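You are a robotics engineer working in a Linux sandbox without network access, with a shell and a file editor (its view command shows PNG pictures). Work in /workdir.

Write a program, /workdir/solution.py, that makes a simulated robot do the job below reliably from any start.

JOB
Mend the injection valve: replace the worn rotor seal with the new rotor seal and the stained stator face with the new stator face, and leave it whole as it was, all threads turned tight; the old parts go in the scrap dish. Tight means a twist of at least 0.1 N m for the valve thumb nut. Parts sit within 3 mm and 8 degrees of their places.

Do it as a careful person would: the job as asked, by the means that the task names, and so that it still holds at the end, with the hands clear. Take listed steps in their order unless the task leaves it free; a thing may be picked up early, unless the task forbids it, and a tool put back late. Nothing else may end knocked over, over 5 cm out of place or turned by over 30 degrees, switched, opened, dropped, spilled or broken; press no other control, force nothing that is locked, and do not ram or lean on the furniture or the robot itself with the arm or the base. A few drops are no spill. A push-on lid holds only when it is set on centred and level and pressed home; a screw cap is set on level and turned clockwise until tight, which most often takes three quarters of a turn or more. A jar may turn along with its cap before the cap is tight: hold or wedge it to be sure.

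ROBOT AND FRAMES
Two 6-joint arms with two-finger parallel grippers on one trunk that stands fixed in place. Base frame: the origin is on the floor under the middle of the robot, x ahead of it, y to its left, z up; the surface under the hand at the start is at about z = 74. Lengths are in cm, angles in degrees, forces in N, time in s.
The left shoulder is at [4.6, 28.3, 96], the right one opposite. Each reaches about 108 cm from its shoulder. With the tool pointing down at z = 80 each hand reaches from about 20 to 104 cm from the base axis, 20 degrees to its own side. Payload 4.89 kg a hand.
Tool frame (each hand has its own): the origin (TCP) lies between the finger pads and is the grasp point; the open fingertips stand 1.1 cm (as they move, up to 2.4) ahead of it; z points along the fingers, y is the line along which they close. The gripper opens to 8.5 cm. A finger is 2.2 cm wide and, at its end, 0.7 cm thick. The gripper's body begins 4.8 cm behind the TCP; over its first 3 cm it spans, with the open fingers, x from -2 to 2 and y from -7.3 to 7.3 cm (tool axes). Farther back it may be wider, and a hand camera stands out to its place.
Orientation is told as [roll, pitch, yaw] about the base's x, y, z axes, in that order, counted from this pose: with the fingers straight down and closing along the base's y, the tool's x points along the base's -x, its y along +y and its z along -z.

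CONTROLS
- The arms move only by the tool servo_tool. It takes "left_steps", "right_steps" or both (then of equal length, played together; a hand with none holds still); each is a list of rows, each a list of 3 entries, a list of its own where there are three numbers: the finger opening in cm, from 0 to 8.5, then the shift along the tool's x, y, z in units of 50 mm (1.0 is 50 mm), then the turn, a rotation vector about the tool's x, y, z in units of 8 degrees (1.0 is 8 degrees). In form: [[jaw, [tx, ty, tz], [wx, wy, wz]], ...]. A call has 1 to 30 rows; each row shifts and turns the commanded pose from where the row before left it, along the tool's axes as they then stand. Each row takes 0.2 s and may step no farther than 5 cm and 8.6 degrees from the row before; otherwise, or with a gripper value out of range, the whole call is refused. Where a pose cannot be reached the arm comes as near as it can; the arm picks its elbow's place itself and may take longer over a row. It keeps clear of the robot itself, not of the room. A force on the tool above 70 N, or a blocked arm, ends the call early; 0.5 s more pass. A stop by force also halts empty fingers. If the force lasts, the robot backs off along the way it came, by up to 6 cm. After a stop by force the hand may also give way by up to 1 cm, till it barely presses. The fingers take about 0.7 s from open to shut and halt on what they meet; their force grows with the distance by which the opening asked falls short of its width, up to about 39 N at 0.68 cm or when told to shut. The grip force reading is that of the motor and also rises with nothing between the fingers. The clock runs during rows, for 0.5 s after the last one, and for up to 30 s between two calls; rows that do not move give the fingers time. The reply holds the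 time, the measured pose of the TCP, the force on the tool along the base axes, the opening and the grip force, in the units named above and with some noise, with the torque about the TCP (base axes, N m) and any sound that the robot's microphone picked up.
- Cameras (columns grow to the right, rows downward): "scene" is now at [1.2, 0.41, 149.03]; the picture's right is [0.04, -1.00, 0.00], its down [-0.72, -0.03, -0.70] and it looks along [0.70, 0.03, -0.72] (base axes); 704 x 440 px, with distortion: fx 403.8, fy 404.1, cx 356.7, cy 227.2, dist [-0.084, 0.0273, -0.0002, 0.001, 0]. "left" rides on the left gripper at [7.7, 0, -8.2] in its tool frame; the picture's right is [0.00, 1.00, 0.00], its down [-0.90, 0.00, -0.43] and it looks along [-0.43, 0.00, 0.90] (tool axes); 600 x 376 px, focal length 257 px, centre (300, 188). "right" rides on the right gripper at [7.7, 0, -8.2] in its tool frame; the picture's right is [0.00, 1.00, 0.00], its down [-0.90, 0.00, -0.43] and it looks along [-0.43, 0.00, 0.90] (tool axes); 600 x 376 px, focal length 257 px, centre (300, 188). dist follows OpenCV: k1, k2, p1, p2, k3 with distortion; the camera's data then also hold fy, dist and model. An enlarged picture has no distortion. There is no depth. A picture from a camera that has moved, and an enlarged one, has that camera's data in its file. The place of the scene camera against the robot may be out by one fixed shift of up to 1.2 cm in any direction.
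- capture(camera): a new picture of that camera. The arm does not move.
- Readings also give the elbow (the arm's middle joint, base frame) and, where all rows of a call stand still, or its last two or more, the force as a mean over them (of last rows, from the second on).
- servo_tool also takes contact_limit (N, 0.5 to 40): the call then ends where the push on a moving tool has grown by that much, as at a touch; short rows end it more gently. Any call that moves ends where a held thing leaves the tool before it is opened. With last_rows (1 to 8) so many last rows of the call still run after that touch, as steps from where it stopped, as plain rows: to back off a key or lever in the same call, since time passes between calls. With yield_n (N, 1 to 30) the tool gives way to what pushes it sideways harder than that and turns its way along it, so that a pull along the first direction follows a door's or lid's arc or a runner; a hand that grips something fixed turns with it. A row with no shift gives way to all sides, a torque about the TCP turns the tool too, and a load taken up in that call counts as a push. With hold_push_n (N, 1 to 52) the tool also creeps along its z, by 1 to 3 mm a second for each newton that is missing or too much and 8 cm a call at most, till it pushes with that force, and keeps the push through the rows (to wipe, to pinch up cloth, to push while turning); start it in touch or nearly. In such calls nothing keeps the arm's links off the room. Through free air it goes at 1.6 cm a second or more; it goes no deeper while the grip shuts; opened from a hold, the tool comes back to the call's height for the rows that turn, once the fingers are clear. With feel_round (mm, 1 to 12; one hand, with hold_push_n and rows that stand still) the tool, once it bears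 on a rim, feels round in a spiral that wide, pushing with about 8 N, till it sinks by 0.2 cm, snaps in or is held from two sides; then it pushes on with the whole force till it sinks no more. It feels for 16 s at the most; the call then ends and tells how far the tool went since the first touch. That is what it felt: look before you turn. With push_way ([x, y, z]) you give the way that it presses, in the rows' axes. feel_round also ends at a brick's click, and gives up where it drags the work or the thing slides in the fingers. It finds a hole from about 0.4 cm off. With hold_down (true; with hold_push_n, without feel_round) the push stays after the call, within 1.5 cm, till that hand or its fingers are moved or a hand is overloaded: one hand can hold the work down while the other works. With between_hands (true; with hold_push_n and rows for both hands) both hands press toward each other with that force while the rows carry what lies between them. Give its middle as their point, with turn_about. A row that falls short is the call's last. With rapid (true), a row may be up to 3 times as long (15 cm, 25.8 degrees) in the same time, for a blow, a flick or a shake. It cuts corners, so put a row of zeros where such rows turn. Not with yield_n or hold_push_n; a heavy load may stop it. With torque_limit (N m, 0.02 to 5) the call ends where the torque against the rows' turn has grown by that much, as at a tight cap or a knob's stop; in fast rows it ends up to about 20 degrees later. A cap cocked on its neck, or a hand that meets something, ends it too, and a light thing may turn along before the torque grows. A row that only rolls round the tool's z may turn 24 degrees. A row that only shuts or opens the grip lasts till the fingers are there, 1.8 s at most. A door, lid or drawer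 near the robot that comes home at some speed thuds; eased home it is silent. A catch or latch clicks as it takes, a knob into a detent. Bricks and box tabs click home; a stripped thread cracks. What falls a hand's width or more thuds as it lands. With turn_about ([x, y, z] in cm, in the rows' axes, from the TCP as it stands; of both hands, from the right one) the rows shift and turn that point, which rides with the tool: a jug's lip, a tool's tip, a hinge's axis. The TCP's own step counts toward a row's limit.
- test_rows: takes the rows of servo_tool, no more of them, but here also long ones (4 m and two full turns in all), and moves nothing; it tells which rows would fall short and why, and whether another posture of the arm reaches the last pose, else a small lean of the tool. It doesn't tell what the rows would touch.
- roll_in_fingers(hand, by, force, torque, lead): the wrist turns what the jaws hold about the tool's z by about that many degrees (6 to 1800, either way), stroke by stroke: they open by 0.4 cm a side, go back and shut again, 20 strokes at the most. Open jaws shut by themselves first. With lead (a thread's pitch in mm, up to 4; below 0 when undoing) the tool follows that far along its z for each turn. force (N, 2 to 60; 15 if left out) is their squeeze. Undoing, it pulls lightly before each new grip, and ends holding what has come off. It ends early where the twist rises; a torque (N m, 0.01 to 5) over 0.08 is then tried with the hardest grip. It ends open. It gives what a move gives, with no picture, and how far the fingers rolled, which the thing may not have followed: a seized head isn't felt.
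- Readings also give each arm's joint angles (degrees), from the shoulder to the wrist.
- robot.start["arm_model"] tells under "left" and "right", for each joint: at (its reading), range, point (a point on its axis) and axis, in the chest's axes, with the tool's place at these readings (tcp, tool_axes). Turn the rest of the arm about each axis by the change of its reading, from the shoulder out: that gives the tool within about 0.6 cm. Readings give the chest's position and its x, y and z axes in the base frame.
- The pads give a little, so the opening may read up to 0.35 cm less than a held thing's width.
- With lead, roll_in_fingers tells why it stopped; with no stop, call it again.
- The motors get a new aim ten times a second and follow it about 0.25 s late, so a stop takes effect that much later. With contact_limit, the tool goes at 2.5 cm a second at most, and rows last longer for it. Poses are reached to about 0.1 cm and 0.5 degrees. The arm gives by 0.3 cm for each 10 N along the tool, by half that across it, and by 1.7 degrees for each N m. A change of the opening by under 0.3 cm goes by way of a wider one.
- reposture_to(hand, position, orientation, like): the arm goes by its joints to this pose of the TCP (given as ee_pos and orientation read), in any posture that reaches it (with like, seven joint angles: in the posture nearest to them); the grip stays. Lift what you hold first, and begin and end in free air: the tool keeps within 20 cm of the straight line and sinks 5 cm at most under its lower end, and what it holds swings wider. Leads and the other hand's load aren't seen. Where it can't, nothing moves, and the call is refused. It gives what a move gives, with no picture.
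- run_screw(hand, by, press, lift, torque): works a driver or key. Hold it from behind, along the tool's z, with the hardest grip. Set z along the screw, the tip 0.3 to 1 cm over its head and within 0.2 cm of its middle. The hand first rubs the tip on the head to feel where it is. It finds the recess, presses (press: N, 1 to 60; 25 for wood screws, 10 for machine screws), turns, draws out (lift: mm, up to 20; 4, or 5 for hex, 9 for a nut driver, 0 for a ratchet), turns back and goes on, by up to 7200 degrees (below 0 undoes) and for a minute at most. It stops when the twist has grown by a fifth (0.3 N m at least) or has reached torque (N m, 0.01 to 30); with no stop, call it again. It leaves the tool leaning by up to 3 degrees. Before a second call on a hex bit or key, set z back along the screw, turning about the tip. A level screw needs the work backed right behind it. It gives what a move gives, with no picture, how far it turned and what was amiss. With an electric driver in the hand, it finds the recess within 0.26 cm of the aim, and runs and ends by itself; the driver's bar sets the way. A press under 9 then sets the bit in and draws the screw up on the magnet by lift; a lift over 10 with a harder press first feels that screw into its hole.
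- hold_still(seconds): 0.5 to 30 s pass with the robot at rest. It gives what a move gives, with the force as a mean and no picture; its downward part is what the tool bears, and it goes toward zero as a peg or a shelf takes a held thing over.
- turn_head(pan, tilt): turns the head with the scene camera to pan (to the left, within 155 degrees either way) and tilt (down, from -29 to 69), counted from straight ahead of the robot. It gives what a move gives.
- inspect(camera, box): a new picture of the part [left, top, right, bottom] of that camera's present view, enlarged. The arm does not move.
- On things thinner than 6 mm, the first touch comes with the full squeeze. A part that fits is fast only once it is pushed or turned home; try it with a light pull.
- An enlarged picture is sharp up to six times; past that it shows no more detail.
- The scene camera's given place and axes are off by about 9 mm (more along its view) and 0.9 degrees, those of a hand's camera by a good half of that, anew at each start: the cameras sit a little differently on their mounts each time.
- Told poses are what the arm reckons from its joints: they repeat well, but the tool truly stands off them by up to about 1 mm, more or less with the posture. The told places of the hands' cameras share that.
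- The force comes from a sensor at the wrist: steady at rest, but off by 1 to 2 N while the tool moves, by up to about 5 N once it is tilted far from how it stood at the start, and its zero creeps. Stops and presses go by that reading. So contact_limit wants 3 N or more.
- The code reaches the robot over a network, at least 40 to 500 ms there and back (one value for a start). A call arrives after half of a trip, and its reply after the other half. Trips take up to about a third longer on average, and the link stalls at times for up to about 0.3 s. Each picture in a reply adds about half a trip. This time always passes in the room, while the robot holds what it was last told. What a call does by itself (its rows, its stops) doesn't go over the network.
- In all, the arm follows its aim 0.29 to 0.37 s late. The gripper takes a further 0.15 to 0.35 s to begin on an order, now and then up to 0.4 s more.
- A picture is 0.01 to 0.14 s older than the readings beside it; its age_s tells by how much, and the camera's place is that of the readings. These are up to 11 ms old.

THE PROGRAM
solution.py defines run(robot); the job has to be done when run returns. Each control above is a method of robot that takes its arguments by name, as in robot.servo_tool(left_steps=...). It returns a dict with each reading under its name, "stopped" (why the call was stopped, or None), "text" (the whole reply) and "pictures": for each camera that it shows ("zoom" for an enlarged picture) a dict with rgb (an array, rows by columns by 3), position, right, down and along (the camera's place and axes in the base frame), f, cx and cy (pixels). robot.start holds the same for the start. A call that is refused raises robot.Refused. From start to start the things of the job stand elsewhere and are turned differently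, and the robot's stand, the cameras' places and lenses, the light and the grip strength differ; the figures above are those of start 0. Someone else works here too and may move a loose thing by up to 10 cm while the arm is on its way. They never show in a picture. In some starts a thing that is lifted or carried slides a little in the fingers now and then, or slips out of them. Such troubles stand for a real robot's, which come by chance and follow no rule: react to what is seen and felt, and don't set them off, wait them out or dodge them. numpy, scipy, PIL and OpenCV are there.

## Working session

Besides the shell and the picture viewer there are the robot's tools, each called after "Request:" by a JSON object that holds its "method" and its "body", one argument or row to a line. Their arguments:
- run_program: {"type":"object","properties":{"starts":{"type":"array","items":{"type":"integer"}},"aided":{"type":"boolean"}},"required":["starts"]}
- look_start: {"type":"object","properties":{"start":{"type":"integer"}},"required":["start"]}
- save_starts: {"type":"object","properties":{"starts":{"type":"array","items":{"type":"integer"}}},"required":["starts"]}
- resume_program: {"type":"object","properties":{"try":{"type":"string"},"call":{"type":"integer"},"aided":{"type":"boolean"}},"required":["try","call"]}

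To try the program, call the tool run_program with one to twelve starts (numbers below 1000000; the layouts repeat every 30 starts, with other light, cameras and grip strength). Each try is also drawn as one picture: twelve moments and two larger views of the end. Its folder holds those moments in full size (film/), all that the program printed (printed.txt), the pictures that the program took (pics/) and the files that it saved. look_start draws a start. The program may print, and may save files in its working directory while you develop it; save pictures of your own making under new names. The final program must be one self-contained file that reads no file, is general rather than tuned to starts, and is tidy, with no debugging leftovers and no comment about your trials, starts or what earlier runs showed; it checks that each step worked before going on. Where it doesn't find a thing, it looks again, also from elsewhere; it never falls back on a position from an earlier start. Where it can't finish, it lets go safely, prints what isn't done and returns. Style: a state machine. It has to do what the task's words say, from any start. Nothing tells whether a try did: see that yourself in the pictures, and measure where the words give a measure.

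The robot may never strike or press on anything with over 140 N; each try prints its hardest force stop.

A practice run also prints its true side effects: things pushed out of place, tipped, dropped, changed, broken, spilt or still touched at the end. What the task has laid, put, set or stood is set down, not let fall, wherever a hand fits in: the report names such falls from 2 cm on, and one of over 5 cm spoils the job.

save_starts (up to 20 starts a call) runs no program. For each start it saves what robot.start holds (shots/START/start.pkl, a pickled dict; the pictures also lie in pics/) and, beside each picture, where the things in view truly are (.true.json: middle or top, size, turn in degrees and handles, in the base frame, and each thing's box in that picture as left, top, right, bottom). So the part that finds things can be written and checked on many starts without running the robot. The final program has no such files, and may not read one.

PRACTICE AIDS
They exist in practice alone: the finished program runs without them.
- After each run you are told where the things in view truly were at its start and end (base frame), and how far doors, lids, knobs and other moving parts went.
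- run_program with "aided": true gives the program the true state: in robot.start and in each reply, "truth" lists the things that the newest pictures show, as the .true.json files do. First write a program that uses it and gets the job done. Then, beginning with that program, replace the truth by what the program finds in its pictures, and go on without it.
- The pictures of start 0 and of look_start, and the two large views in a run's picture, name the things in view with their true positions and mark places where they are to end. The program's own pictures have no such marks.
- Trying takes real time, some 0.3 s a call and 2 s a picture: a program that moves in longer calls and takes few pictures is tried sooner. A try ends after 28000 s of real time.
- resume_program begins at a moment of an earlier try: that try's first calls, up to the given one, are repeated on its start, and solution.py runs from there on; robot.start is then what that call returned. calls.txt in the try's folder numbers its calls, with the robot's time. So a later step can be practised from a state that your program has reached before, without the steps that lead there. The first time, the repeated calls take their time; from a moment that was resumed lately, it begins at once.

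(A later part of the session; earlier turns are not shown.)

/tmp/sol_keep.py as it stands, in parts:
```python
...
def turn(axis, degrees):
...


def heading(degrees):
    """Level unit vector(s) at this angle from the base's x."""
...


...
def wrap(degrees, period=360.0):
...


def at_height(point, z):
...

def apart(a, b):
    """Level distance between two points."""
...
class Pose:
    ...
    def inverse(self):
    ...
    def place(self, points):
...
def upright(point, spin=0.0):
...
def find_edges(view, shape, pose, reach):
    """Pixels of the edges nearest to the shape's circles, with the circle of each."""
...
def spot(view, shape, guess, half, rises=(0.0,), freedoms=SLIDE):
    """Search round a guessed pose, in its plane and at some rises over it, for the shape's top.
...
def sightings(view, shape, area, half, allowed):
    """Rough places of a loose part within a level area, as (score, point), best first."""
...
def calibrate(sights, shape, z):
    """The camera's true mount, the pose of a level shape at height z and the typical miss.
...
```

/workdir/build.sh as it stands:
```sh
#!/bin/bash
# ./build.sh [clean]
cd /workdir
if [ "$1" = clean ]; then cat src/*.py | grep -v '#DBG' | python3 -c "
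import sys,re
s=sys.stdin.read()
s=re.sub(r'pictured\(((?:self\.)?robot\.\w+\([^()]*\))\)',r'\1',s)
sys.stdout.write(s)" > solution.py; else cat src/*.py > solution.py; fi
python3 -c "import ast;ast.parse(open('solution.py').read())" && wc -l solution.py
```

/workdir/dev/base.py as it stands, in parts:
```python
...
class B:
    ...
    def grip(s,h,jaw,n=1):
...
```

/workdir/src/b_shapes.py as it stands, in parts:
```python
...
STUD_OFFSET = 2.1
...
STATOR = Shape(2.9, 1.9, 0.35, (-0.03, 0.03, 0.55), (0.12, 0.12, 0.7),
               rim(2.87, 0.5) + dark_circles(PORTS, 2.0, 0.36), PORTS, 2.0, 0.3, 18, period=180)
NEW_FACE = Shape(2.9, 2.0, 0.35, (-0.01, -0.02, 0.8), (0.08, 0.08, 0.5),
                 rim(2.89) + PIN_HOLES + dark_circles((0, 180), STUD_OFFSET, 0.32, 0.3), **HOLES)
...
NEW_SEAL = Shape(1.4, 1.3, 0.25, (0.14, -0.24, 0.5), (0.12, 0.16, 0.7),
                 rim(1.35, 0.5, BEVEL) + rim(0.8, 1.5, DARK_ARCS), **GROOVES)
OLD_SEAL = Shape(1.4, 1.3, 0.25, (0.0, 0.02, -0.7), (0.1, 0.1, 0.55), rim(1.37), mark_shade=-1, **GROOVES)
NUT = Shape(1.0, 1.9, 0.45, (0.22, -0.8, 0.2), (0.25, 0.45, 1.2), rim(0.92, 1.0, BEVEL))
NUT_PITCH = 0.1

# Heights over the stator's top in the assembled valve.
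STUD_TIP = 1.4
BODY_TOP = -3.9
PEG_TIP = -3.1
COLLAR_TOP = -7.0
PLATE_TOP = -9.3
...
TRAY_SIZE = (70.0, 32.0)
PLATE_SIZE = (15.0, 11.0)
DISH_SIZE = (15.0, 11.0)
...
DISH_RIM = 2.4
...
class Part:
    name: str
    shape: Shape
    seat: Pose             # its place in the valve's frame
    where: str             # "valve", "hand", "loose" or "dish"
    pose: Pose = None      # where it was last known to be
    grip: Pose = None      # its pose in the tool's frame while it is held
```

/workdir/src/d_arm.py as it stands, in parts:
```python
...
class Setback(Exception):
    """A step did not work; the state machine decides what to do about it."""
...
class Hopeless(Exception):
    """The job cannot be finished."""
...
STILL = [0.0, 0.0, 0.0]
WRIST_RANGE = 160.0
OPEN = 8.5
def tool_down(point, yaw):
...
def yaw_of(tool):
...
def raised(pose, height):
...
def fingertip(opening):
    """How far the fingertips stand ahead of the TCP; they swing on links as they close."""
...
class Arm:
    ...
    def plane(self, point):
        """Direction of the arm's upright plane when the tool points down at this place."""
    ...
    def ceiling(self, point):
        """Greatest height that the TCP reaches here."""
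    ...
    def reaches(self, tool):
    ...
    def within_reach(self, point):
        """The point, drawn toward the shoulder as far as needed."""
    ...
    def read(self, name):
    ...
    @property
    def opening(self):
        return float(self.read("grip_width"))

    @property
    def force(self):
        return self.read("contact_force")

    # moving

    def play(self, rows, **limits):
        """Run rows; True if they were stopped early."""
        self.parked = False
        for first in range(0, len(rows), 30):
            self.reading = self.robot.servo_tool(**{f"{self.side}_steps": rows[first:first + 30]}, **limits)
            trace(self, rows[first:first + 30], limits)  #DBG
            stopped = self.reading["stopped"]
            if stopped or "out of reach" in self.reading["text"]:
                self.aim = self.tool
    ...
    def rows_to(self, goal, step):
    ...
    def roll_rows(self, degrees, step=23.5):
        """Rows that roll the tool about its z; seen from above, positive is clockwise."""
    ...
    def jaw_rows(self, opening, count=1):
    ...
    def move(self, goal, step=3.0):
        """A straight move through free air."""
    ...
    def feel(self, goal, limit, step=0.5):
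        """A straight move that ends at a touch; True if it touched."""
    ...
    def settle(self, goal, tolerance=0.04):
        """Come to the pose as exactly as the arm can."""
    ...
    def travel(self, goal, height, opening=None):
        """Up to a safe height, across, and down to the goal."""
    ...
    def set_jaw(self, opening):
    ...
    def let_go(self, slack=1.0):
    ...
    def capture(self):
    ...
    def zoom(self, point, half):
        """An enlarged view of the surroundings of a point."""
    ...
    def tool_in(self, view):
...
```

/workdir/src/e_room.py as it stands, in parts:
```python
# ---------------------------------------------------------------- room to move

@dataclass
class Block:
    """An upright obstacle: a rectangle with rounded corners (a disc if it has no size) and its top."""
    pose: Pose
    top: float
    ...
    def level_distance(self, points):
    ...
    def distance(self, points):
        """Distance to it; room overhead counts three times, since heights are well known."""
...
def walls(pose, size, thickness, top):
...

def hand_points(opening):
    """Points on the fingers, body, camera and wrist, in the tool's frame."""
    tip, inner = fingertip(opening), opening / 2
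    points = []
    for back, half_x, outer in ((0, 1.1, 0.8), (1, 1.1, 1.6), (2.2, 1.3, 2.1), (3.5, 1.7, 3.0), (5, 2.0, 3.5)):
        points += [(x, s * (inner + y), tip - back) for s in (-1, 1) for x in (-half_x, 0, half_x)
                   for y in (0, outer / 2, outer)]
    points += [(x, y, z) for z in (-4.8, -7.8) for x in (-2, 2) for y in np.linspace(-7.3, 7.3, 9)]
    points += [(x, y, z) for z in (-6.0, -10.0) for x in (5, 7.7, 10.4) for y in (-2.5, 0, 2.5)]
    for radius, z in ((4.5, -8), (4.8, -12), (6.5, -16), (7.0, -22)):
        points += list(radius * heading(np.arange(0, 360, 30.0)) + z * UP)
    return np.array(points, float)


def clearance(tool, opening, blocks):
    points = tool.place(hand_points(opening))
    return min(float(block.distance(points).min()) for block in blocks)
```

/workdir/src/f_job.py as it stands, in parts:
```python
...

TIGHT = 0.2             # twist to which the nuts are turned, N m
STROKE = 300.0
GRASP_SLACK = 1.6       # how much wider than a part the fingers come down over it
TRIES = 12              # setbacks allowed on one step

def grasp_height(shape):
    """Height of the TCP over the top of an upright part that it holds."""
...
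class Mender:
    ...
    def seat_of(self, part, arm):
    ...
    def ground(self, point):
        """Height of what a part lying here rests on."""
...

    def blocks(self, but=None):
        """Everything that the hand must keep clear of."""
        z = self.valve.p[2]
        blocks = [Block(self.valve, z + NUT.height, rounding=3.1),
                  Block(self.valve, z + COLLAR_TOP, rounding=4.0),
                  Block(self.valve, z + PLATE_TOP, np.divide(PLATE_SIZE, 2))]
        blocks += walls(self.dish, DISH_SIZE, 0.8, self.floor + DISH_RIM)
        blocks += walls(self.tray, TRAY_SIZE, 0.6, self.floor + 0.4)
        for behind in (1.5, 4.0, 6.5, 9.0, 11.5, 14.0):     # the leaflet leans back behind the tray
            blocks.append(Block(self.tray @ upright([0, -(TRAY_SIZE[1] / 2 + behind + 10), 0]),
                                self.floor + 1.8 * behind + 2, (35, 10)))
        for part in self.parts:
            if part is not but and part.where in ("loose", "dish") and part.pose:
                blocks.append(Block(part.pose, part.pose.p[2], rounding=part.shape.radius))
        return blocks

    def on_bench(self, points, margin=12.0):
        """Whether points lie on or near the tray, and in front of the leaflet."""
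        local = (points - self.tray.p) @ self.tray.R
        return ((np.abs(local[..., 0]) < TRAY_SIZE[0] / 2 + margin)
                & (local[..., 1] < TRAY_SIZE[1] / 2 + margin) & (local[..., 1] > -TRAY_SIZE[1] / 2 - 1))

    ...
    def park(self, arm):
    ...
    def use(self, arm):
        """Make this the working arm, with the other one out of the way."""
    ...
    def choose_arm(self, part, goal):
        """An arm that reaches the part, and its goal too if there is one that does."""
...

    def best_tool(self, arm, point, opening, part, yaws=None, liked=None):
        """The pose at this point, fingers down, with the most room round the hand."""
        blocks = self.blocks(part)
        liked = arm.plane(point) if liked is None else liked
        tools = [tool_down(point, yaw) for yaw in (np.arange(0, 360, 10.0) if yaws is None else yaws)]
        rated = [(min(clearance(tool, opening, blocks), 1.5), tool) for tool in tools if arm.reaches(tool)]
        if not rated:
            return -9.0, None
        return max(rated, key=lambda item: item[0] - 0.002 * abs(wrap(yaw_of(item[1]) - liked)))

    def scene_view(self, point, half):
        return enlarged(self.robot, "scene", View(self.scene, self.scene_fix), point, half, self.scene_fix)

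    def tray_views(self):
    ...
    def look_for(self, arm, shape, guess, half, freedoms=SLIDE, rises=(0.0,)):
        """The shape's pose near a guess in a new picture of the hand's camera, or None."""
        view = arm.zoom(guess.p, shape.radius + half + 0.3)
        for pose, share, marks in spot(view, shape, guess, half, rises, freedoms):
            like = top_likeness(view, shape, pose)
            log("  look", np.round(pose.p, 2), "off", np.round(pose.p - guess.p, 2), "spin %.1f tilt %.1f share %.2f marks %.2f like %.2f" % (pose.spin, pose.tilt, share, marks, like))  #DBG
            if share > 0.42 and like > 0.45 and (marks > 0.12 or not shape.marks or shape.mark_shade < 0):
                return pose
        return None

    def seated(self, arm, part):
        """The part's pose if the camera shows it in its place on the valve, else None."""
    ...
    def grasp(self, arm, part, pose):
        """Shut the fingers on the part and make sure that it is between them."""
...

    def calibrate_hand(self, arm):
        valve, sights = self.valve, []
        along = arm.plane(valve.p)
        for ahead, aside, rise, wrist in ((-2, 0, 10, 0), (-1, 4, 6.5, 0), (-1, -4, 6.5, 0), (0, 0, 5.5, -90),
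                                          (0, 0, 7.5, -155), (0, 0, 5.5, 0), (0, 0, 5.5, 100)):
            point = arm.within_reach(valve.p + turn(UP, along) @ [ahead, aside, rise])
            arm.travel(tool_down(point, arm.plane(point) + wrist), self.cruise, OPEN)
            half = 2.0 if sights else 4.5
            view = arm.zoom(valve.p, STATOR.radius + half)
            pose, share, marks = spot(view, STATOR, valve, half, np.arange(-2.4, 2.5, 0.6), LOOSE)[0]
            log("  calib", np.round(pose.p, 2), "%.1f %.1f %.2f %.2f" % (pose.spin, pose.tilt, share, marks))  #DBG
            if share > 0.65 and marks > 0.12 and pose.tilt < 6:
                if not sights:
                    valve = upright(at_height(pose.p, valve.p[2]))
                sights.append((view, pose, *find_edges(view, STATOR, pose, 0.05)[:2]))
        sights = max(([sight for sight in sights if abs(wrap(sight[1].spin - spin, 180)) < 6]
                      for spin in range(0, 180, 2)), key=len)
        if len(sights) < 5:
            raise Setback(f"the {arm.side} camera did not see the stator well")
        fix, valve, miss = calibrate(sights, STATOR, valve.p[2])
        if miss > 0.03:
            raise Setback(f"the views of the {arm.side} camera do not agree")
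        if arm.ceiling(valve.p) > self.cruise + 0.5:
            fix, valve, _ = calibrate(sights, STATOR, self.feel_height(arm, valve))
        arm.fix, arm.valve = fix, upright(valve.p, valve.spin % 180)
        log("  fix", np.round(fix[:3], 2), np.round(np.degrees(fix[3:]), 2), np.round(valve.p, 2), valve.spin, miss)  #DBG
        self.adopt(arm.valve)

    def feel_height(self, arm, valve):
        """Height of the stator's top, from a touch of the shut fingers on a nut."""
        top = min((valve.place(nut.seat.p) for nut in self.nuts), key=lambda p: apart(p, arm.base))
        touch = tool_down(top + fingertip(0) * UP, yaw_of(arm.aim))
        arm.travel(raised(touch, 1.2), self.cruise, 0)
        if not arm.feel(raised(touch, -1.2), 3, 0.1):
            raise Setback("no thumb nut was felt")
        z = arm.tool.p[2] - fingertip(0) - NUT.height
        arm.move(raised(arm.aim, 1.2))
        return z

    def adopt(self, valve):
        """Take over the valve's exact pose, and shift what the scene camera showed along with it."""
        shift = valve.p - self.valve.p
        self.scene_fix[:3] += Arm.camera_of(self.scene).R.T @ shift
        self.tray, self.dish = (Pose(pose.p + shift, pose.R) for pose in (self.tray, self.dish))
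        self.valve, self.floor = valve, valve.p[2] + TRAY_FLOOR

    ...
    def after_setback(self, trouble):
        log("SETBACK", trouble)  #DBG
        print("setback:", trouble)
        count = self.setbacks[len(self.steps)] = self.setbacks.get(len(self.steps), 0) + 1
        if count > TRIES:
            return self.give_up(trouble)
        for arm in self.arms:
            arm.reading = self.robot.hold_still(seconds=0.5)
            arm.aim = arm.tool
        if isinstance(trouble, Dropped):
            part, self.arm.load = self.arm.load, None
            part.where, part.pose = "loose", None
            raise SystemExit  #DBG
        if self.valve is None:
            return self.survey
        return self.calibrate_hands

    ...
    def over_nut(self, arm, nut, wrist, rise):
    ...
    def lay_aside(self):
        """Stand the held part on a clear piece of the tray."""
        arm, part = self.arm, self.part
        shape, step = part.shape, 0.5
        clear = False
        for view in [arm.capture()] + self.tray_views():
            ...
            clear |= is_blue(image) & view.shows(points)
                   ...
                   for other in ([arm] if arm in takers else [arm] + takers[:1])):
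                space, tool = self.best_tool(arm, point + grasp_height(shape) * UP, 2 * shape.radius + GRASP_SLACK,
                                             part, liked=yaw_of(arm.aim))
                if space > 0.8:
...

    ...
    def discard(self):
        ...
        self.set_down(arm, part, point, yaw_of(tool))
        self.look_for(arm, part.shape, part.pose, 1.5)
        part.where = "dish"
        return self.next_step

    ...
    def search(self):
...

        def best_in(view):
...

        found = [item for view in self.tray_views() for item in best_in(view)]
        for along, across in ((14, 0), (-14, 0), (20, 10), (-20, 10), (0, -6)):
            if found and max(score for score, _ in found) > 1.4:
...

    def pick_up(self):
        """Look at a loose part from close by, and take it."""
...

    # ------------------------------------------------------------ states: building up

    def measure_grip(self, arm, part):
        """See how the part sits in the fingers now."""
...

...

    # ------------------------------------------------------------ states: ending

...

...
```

```bash
cd /workdir
python3 - <<'E'
p='src/e_room.py'; s=open(p).read()
s=s[:s.index('def hand_points')]+'''def hand_points(opening):
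    """Points on the underside of the hand, in the tool's frame."""
    tip, inner = fingertip(opening), opening / 2
    boxes = [(-1.1, 1.1, inner, inner + 0.75, tip),                 # pads
             (-1.1, 1.1, inner, inner + 1.3, tip - 0.5),            # fingers
             (-1.9, 1.9, inner, inner + 3.1, tip - 3.4),            # links
             (-1.5, 1.5, inner, inner / 2 + 5.0, tip - 4.2),
             (-1.5, 1.5, inner, 7.0, -5.0),
             (-2.0, 2.0, 0.0, 4.2, -4.6),                           # palm
             (-3.8, 3.8, 0.0, 3.8, -8.2),                           # body
             (-5.6, -3.5, 0.0, 1.8, -7.5),                          # plug
             (3.8, 9.6, 0.0, 1.5, -6.6)]                            # camera
    return np.array([(x, side * y, z) for x0, x1, y0, y1, z in boxes for side in (-1, 1)
                     for x in np.linspace(x0, x1, int((x1 - x0) / 0.5) + 2)
                     for y in np.linspace(y0, y1, int(abs(y1 - y0) / 0.5) + 2)])


def clearance(tool, hand, blocks):
    """The least room round the hand's points at this pose, counted up to ROOMY."""
    points = tool.place(hand)
    return min([ROOMY] + [float(block.distance(points).min()) for block in blocks
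                          if block.level_distance(tool.p) < 12])


'''
s=s.replace('''# ---------------------------------------------------------------- room to move

''','''# ---------------------------------------------------------------- room to move

ROOMY = 1.2


''')
open(p,'w').write(s)

p='src/b_shapes.py'; s=open(p).read()
s=s.replace("(0.0, 0.02, -0.7), (0.1, 0.1, 0.55)","(0.0, 0.02, -0.7), (0.12, 0.12, 0.8)")
s=s.replace('''    grip: Pose = None      # its pose in the tool's frame while it is held
''','''    grip: Pose = None      # its pose in the tool's frame while it is held
    bad_yaws: list = field(default_factory=list)    # at which the fingers met something beside it
''')
open(p,'w').write(s)

p='src/f_job.py'; s=open(p).read()
def swap(start,end,new):
    global s
    i=s.index(start); j=s.index(end,i)
    s=s[:i]+new+s[j:]
swap('    def blocks(','    def on_bench','''    def blocks(self, but=None):
        """Everything that the hand must keep clear of."""
        z = self.valve.p[2]
        blocks = [Block(self.valve, z + BODY_TOP, rounding=3.0),
                  Block(self.valve, z + COLLAR_TOP, rounding=4.0),
                  Block(self.valve, z + PLATE_TOP, np.divide(PLATE_SIZE, 2))]
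        blocks += [Block(self.valve @ nut.seat, z + STUD_TIP, rounding=0.4) for nut in self.nuts]
        blocks += walls(self.dish, DISH_SIZE, 0.8, self.floor + DISH_RIM)
        blocks += walls(self.tray, TRAY_SIZE, 0.6, self.floor + 0.4)
        for behind in np.arange(1.0, 14.0, 1.5):            # the leaflet leans back behind the tray
            blocks.append(Block(self.tray @ upright([0, -(TRAY_SIZE[1] / 2 + behind + 10), 0]),
                                self.floor + 1.75 * behind, (35, 10)))
        for part in self.parts:
            pose = self.valve @ part.seat if part.where == "valve" else part.pose
            if part is not but and part.where != "hand" and pose:
                blocks.append(Block(pose, pose.p[2], rounding=part.shape.radius))
        return blocks

''')
swap('    def best_tool(','    def scene_view','''    def best_tool(self, arm, point, opening, part, liked, yaws=ALL_YAWS):
        """The pose at this point, fingers down, with the most room round the hand, and that room."""
        blocks, hand = self.blocks(part), hand_points(opening)
        tools = [tool_down(point, yaw) for yaw in yaws]
        rated = [(clearance(tool, hand, blocks), tool) for tool in tools if arm.reaches(tool)]
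        return max(rated, key=lambda item: item[0] - 0.002 * abs(wrap(yaw_of(item[1]) - liked)),
                   default=(-9.0, None))

''')
s=s.replace('''TIGHT = 0.2             # twist to which the nuts are turned, N m
''','''TIGHT = 0.19            # twist to which the nuts are turned, N m
TIGHT_ENOUGH = 0.13     # where the fingers slip before that
ALL_YAWS = np.arange(0, 360, 7.5)
''')
s=s.replace('''                space, tool = self.best_tool(arm, point + grasp_height(shape) * UP, 2 * shape.radius + GRASP_SLACK,
                                             part, liked=yaw_of(arm.aim))''','''                space, tool = self.best_tool(arm, point + grasp_height(shape) * UP, 2 * shape.radius + GRASP_SLACK,
                                             part, yaw_of(arm.aim))''')
s=s.replace("part, liked=yaw_of(arm.aim))","part, yaw_of(arm.aim))")

swap('    def calibrate_hand(','    def adopt(','''    def calibrate_hand(self, arm):
        valve, sights = self.valve, []
        for ahead, aside, rise, wrist in ((-2, 0, 10, 0), (-1, 4, 6.5, 0), (-1, -4, 6.5, 0), (0, 0, 5.5, -90),
                                          (0, 0, 7.5, -155), (0, 0, 5.5, 100)):
            point = arm.within_reach(valve.p + turn(UP, arm.plane(valve.p)) @ [ahead, aside, rise])
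            arm.travel(tool_down(point, arm.plane(point) + wrist), self.cruise, OPEN)
            sights += self.sight_stator(arm, valve, 2.0 if sights else 4.5)
            if sights:
                valve = upright(at_height(sights[0][1].p, valve.p[2]))
        sights = max(([sight for sight in sights if abs(wrap(sight[1].spin - spin, 180)) < 6]
                      for spin in range(0, 180, 2)), key=len)
        if len(sights) < 4:
            raise Setback(f"the {arm.side} camera did not see the stator well")
        fix, valve, miss = calibrate(sights, STATOR, valve.p[2])
        if miss > 0.03:
            raise Setback(f"the views of the {arm.side} camera do not agree")
        if arm.ceiling(valve.p) > self.cruise - 0.5:
            nut = min((valve.place(nut.seat.p) for nut in self.nuts), key=lambda p: apart(p, arm.base))
            valve = upright(at_height(valve.p, self.feel_top(arm, nut) - NUT.height), valve.spin)
            arm.set_jaw(OPEN)
            for yaw in (valve.spin - 90, valve.spin + 90):      # as close as a held part is seen
                tool = tool_down(valve.p + 1.5 * UP, yaw)
                if arm.reaches(tool):
                    arm.travel(tool, valve.p[2] + 4)
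                    sights += [sight for sight in self.sight_stator(arm, valve, 2.0)
                               if abs(wrap(sight[1].spin - valve.spin, 180)) < 6]
            fix, valve, _ = calibrate(sights, STATOR, valve.p[2])
        arm.fix, arm.valve = fix, upright(valve.p, valve.spin % 180)
        log("  fix", np.round(fix[:3], 2), np.round(np.degrees(fix[3:]), 2), np.round(valve.p, 2), valve.spin, miss)  #DBG
        self.adopt(arm.valve)

    def sight_stator(self, arm, guess, half):
        """One sight of the stator for the calibration, in a list that is empty if it was not seen."""
        view = arm.zoom(guess.p, STATOR.radius + half)
        pose, share, marks = spot(view, STATOR, guess, half, np.arange(-2.4, 2.5, 0.6), LOOSE)[0]
        log("  calib", np.round(pose.p, 2), "%.1f %.1f %.2f %.2f" % (pose.spin, pose.tilt, share, marks))  #DBG
        if share < 0.65 or marks < 0.12 or pose.tilt > 6:
            return []
        return [(view, pose, *find_edges(view, STATOR, pose, 0.05)[:2])]

    def feel_top(self, arm, top):
        """The height of a nut's top, from a touch of the shut fingers near where it is expected."""
        touch = tool_down(top + fingertip(0) * UP, yaw_of(arm.aim))
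        arm.travel(raised(touch, 1.2), self.cruise, 0)
        if not arm.feel(raised(touch, -1.2), 3, 0.1):
            raise Setback("no thumb nut was felt")
        z = arm.tool.p[2] - fingertip(0)
        arm.move(raised(arm.aim, 1.2))
        return z

''')

swap('    def pick_up(','    # ------------------------------------------------------------ states: building up','''    def fitting_seats(self, arm, part, grip):
        """The turns of the part's seat that the arm can bring it to with this grip, best first."""
        seat = self.seat_of(part, arm)
        turns = [0.0] if part is self.stator else np.arange(0, 360, part.shape.period)
        seats = [seat @ upright(STILL, spin) for spin in turns]
        seats = [seat for seat in seats if abs(arm.wrist(seat @ grip.inverse())) <= WRIST_RANGE]
        if part.shape.radius < STUD_OFFSET:     # the fingers have to pass between the studs
            return [seat for seat in seats if abs(wrap(yaw_of(seat @ grip.inverse()) - arm.valve.spin, 180)) < 22]
        return seats

    def plan_grasp(self, arm, part, liked):
        """A tool pose and an opening with which the fingers have room round a loose part."""
        point = part.pose.p + grasp_height(part.shape) * UP
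        fresh = [yaw for yaw in ALL_YAWS if all(abs(wrap(yaw - bad, 180)) > 20 for bad in part.bad_yaws)]
        fitting = fresh
        if self.goal == "valve" and part.shape is not NUT:
            fitting = [yaw for yaw in fresh if all(
                self.fitting_seats(arm, part, tool_down(point, yaw + slack).inverse() @ part.pose)
                for slack in (-6, 6))]
        for yaws, slack, needed in ((fitting, GRASP_SLACK, 0.6), (fitting, 0.9, 0.3), (fresh, 0.9, 0.3),
                                    (ALL_YAWS, 0.6, 0.0)):
            opening = 2 * part.shape.radius + slack
            room, tool = self.best_tool(arm, point, opening, part, liked, yaws)
            log("  room", slack, round(room, 2), tool and yaw_of(tool))  #DBG
            if room >= needed:
                return tool, opening
        raise Setback(f"the fingers have no room round the {part.name}")

    def look_closely(self, arm, part, half):
        """Correct a loose part's pose by the hand's camera; returns how far it was out."""
        guess = upright(at_height(part.pose.p, self.ground(part.pose.p) + part.shape.height), part.pose.spin)
        part.pose = self.look_for(arm, part.shape, guess, half)
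        if part.pose is None:
            raise Setback(f"the {part.name} is not where it was")
        if apart(part.pose.p, guess.p) > 1.0:
            part.bad_yaws.clear()
        return apart(part.pose.p, guess.p)

    def pick_up(self):
        """Look at a loose part from above, then from close by, and take it."""
        part, shape = self.part, self.part.shape
        arm = self.use(self.choose_arm(part, self.goal))
        beside_valve = apart(part.pose.p, self.valve.p) < 17
        height = self.cruise if beside_valve else self.floor + 9
        over = arm.within_reach(at_height(part.pose.p, height))
        looking = max((tool_down(over, arm.plane(over) + wrist) for wrist in (0, -75, 75, -150, 150)),
                      key=lambda tool: min(apart((tool @ arm.mount).p, self.valve.p), apart(over, self.valve.p), 12))
        arm.travel(looking, self.cruise, OPEN)
        self.look_closely(arm, part, 4.0)
        for _ in range(3):
            tool, opening = self.plan_grasp(arm, part, yaw_of(arm.aim))
            arm.travel(raised(tool, shape.height + 1.5), height, opening)
            arm.settle(raised(tool, shape.height + 0.3), 0.08)
            if self.look_closely(arm, part, 2.0) < 0.35:
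                break
        else:
            raise Setback(f"the {part.name} does not keep its place")
        if arm.feel(Pose(at_height(part.pose.p, tool.p[2]), tool.R), 5, 0.3):
            part.bad_yaws.append(yaw_of(tool))
            arm.move(raised(tool, shape.height + 1.5))
            raise Setback(f"the fingers met something at the {part.name}")
        self.grasp(arm, part, part.pose)
        part.where = "hand"
        part.bad_yaws.clear()
        self.measure_grip(arm, part, False)  #DBG
        return self.deliver

''')

swap('    def measure_grip(','    # ------------------------------------------------------------ states: ending','''    def measure_grip(self, arm, part, use=True):
        """See how the part sits in the fingers now."""
        shape = part.shape
        view = arm.zoom((arm.tool @ part.grip).p, shape.radius + 1.0)
        tool = arm.tool_in(view)
        guess = tool @ part.grip
        for name, freedoms in (("loose", LOOSE), ("level", LEVEL), ("slide", SLIDE)):  #DBG
            pose, share, marks = spot(view, shape, guess, 0.8, (0.0,), freedoms)[0]  #DBG
            log("  grip", name, np.round((tool.inverse() @ pose).p - part.grip.p, 2), "spin %.1f tilt %.1f share %.2f marks %.2f" % (wrap(pose.spin - guess.spin, shape.period), pose.tilt, share, marks), np.round(pose.p, 2))  #DBG
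        if not use: return  #DBG
        pose, share, marks = spot(view, shape, guess, 0.8, (0.0,), LOOSE if shape.radius > 2 else SLIDE)[0]
        if share < 0.42:
            raise Setback(f"the {part.name} is not seen well in the fingers")
        spin = guess.spin + wrap(pose.spin - guess.spin, shape.period) if shape.marks else guess.spin
        pose.R = pose.R @ turn(UP, spin - pose.spin)
        part.grip = tool.inverse() @ pose

    def ease_down(self, arm, part, seat, mouth, lowest):
        """Lower the held part into a fit that begins `mouth` over its seat, giving way at each touch.

        Returns how far over its seat it has come to rest.
        """
        def rise():
            return (arm.tool @ part.grip).p[2] - seat.p[2]

        stalls = 0
        while stalls < 3:
            before = rise()
            entered = lowest + 0.8 < before < mouth - 0.5
            target = lowest + 0.6 if entered else mouth - 0.7 if before > lowest + 0.8 else lowest - 0.5
            touched = arm.feel(raised(arm.aim, target - before), 5, 0.35 if entered else 0.12)
            if rise() < lowest + 0.12 and (touched or rise() < lowest - 0.3):
                break
            stalls = stalls + 1 if before - rise() < 0.04 else 0
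        log("  eased to", round(rise(), 2))  #DBG
        return rise()

    def fit(self):
        """Bring the held part over its studs or peg and lower it into its place."""
        arm, part, shape = self.arm, self.part, self.part.shape
        seat = self.seat_of(part, arm)
        if shape is NUT:
            seats = [upright(seat.p, (self.over_nut(arm, part, STROKE / 2, 0) @ part.grip).spin)]
        else:
            seats = self.fitting_seats(arm, part, part.grip)
        if not seats:
            return self.lay_aside
        seat = min(seats, key=lambda seat: abs(arm.wrist(seat @ part.grip.inverse())))
        mouth = (PEG_TIP if shape is NEW_SEAL else STUD_TIP) + shape.height - part.seat.p[2]
        above = STUD_TIP + shape.height - part.seat.p[2] + 0.5
        arm.travel(raised(seat @ part.grip.inverse(), above), self.cruise)
        self.measure_grip(arm, part)
        tool = seat @ part.grip.inverse()
        if shape is NEW_SEAL:
            arm.settle(raised(tool, above), 0.1)
            if arm.feel(raised(tool, mouth + 0.6), 5):
                raise Setback(f"the {part.name} met a stud")
        lowest = NUT_THREAD if shape is NUT else 0.0
        for shift in SPIRAL:
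            arm.settle(raised(Pose(tool.p + shift, tool.R), mouth + 0.3))
            rise = self.ease_down(arm, part, seat, mouth, lowest)
            if rise < lowest + 0.25:
                break
            arm.move(raised(arm.aim, mouth + 0.3 - rise))
        else:
            arm.move(raised(tool, above))
            raise Setback(f"the {part.name} does not go into its place")
        if shape is NUT:
            return self.screw_on
        arm.let_go()
        arm.move(Pose(at_height(arm.aim.p, self.cruise), arm.aim.R), 2.0)
        if not self.seated(arm, part):
            raise Hopeless(f"the {part.name} is not seen in its place")
        part.where = "valve"
        return self.next_step

    def regrip(self, arm, nut, rise):
        """Let go of the nut, turn the wrist back and take it again; returns the moment's zero."""
        arm.load = None
        arm.play(arm.jaw_rows(2 * NUT.radius + 0.9) + arm.roll_rows(arm.wrist(arm.aim) - STROKE / 2))
        arm.settle(self.over_nut(arm, nut, STROKE / 2, rise), 0.08)
        zero = arm.steady_twist()
        self.grasp(arm, nut, raised(self.seat_of(nut, arm), rise))
        return zero

    def tighten(self, arm, zero):
        """Turn on in small steps; True if the twist shows that the nut is tight."""
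        twists = []
        while len(twists) < 18 and max(twists, default=0) < TIGHT:
            arm.play(arm.roll_rows(5) + arm.jaw_rows(0, 2))
            twists.append(arm.read("moment")[2] - zero)
        log("  twists", np.round(twists, 2))  #DBG
        return max(twists) >= TIGHT or sorted(twists)[-3] >= TIGHT_ENOUGH

    def screw_on(self):
        """Turn the nut clockwise, stroke by stroke, until it is tight."""
        arm, nut = self.arm, self.part
        rise, zero, snug = NUT_THREAD, 0.0, False
        for _ in range(16):
            if not snug:
                arm.play(arm.rows_to(raised(arm.aim, -0.12), 0.3))
                before = arm.wrist(arm.aim)
                snug = arm.play(arm.roll_rows(STROKE), torque_limit=0.12)
                rise = max(rise - NUT_PITCH * (before - arm.wrist(arm.aim)) / 360, 0.0)
                log("  screw", round(rise, 2), snug, arm.read("moment"))  #DBG
            elif self.tighten(arm, zero):
                break
            else:
                snug = False
            zero = self.regrip(arm, nut, rise)
        else:
            raise Hopeless(f"the {nut.name} does not come tight")
        arm.let_go(0.9)
        nut.where = "valve"
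        seat = self.seat_of(nut, arm)
        arm.move(raised(arm.aim, 2.3), 2.0)
        rise = self.feel_top(arm, seat.p) - seat.p[2]
        log("  nut stands at", round(rise, 2))  #DBG
        if rise > 0.2:
            raise Hopeless(f"the {nut.name} binds short of its seat")
        return self.next_step

''')
s=s.replace('''TRIES = 12 ''','''SPIRAL = [np.zeros(3)] + [0.2 * heading(a) for a in range(0, 360, 90)] + [0.33 * heading(a) for a in range(45, 360, 90)]
TRIES = 12 ''')
s=s.replace('''        found = [item for view in self.tray_views() for item in best_in(view)]
''','''        views = self.tray_views()
        found = [item for view in views for item in best_in(view)]
        if part is self.new_seal and self.new_face.pose is None:
            level = upright(at_height(self.tray.p, self.floor + NEW_FACE.height), self.tray.spin)
            faces = [item for view in views for item in sightings(view, NEW_FACE, level, np.divide(TRAY_SIZE, 2) + 12, self.on_bench)
                     if apart(item[1], self.stator.pose.p) > 3 and item[0] > 1.3]
            if faces:
                self.new_face.pose = upright(max(faces, key=lambda item: item[0])[1])
''')
s=s.replace("like > 0.45 and","like > 0.3 and")
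s=s.replace('''        self.look_for(arm, part.shape, part.pose, 1.5)
        part.where = "dish"''','''        self.look_for(arm, part.shape, part.pose, 1.5)
        part.where = "dish"''')
s=s.replace('''            raise SystemExit  #DBG
''','''            for a in self.arms: a.capture()  #DBG
            self.arm.travel(raised(self.arm.aim, 6), self.cruise, OPEN); self.arm.capture()  #DBG
            self.park(self.arm); self.tray_views()  #DBG
            return None  #DBG
''')
open(p,'w').write(s)

p='src/b_shapes.py'; s=open(p).read()
s=s.replace("NUT_PITCH = 0.1\n","NUT_PITCH = 0.1\nNUT_THREAD = 0.6       # how far over its seat a nut rests before it is turned\n")
open(p,'w').write(s)
p='src/d_arm.py'; s=open(p).read()
s=s.replace('''    # moving

''','''    def steady_twist(self):
        """The moment about the vertical, as a mean of some readings at rest."""
        twists = [self.read("moment")[2]]
        for _ in range(2):
            self.reading = self.robot.hold_still(seconds=0.5)
            twists.append(self.read("moment")[2])
        return float(np.mean(twists))

    # moving

''',1)
open(p,'w').write(s)
E
./build.sh && python3 -c "import solution"; sed -n '/def regrip/,/return zero/p' src/f_job.py | head -3
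```

```text
1462 solution.py
    def regrip(self, arm, nut, rise):
        """Let go of the nut, turn the wrist back and take it again; returns the moment's zero."""
        arm.load = None
```

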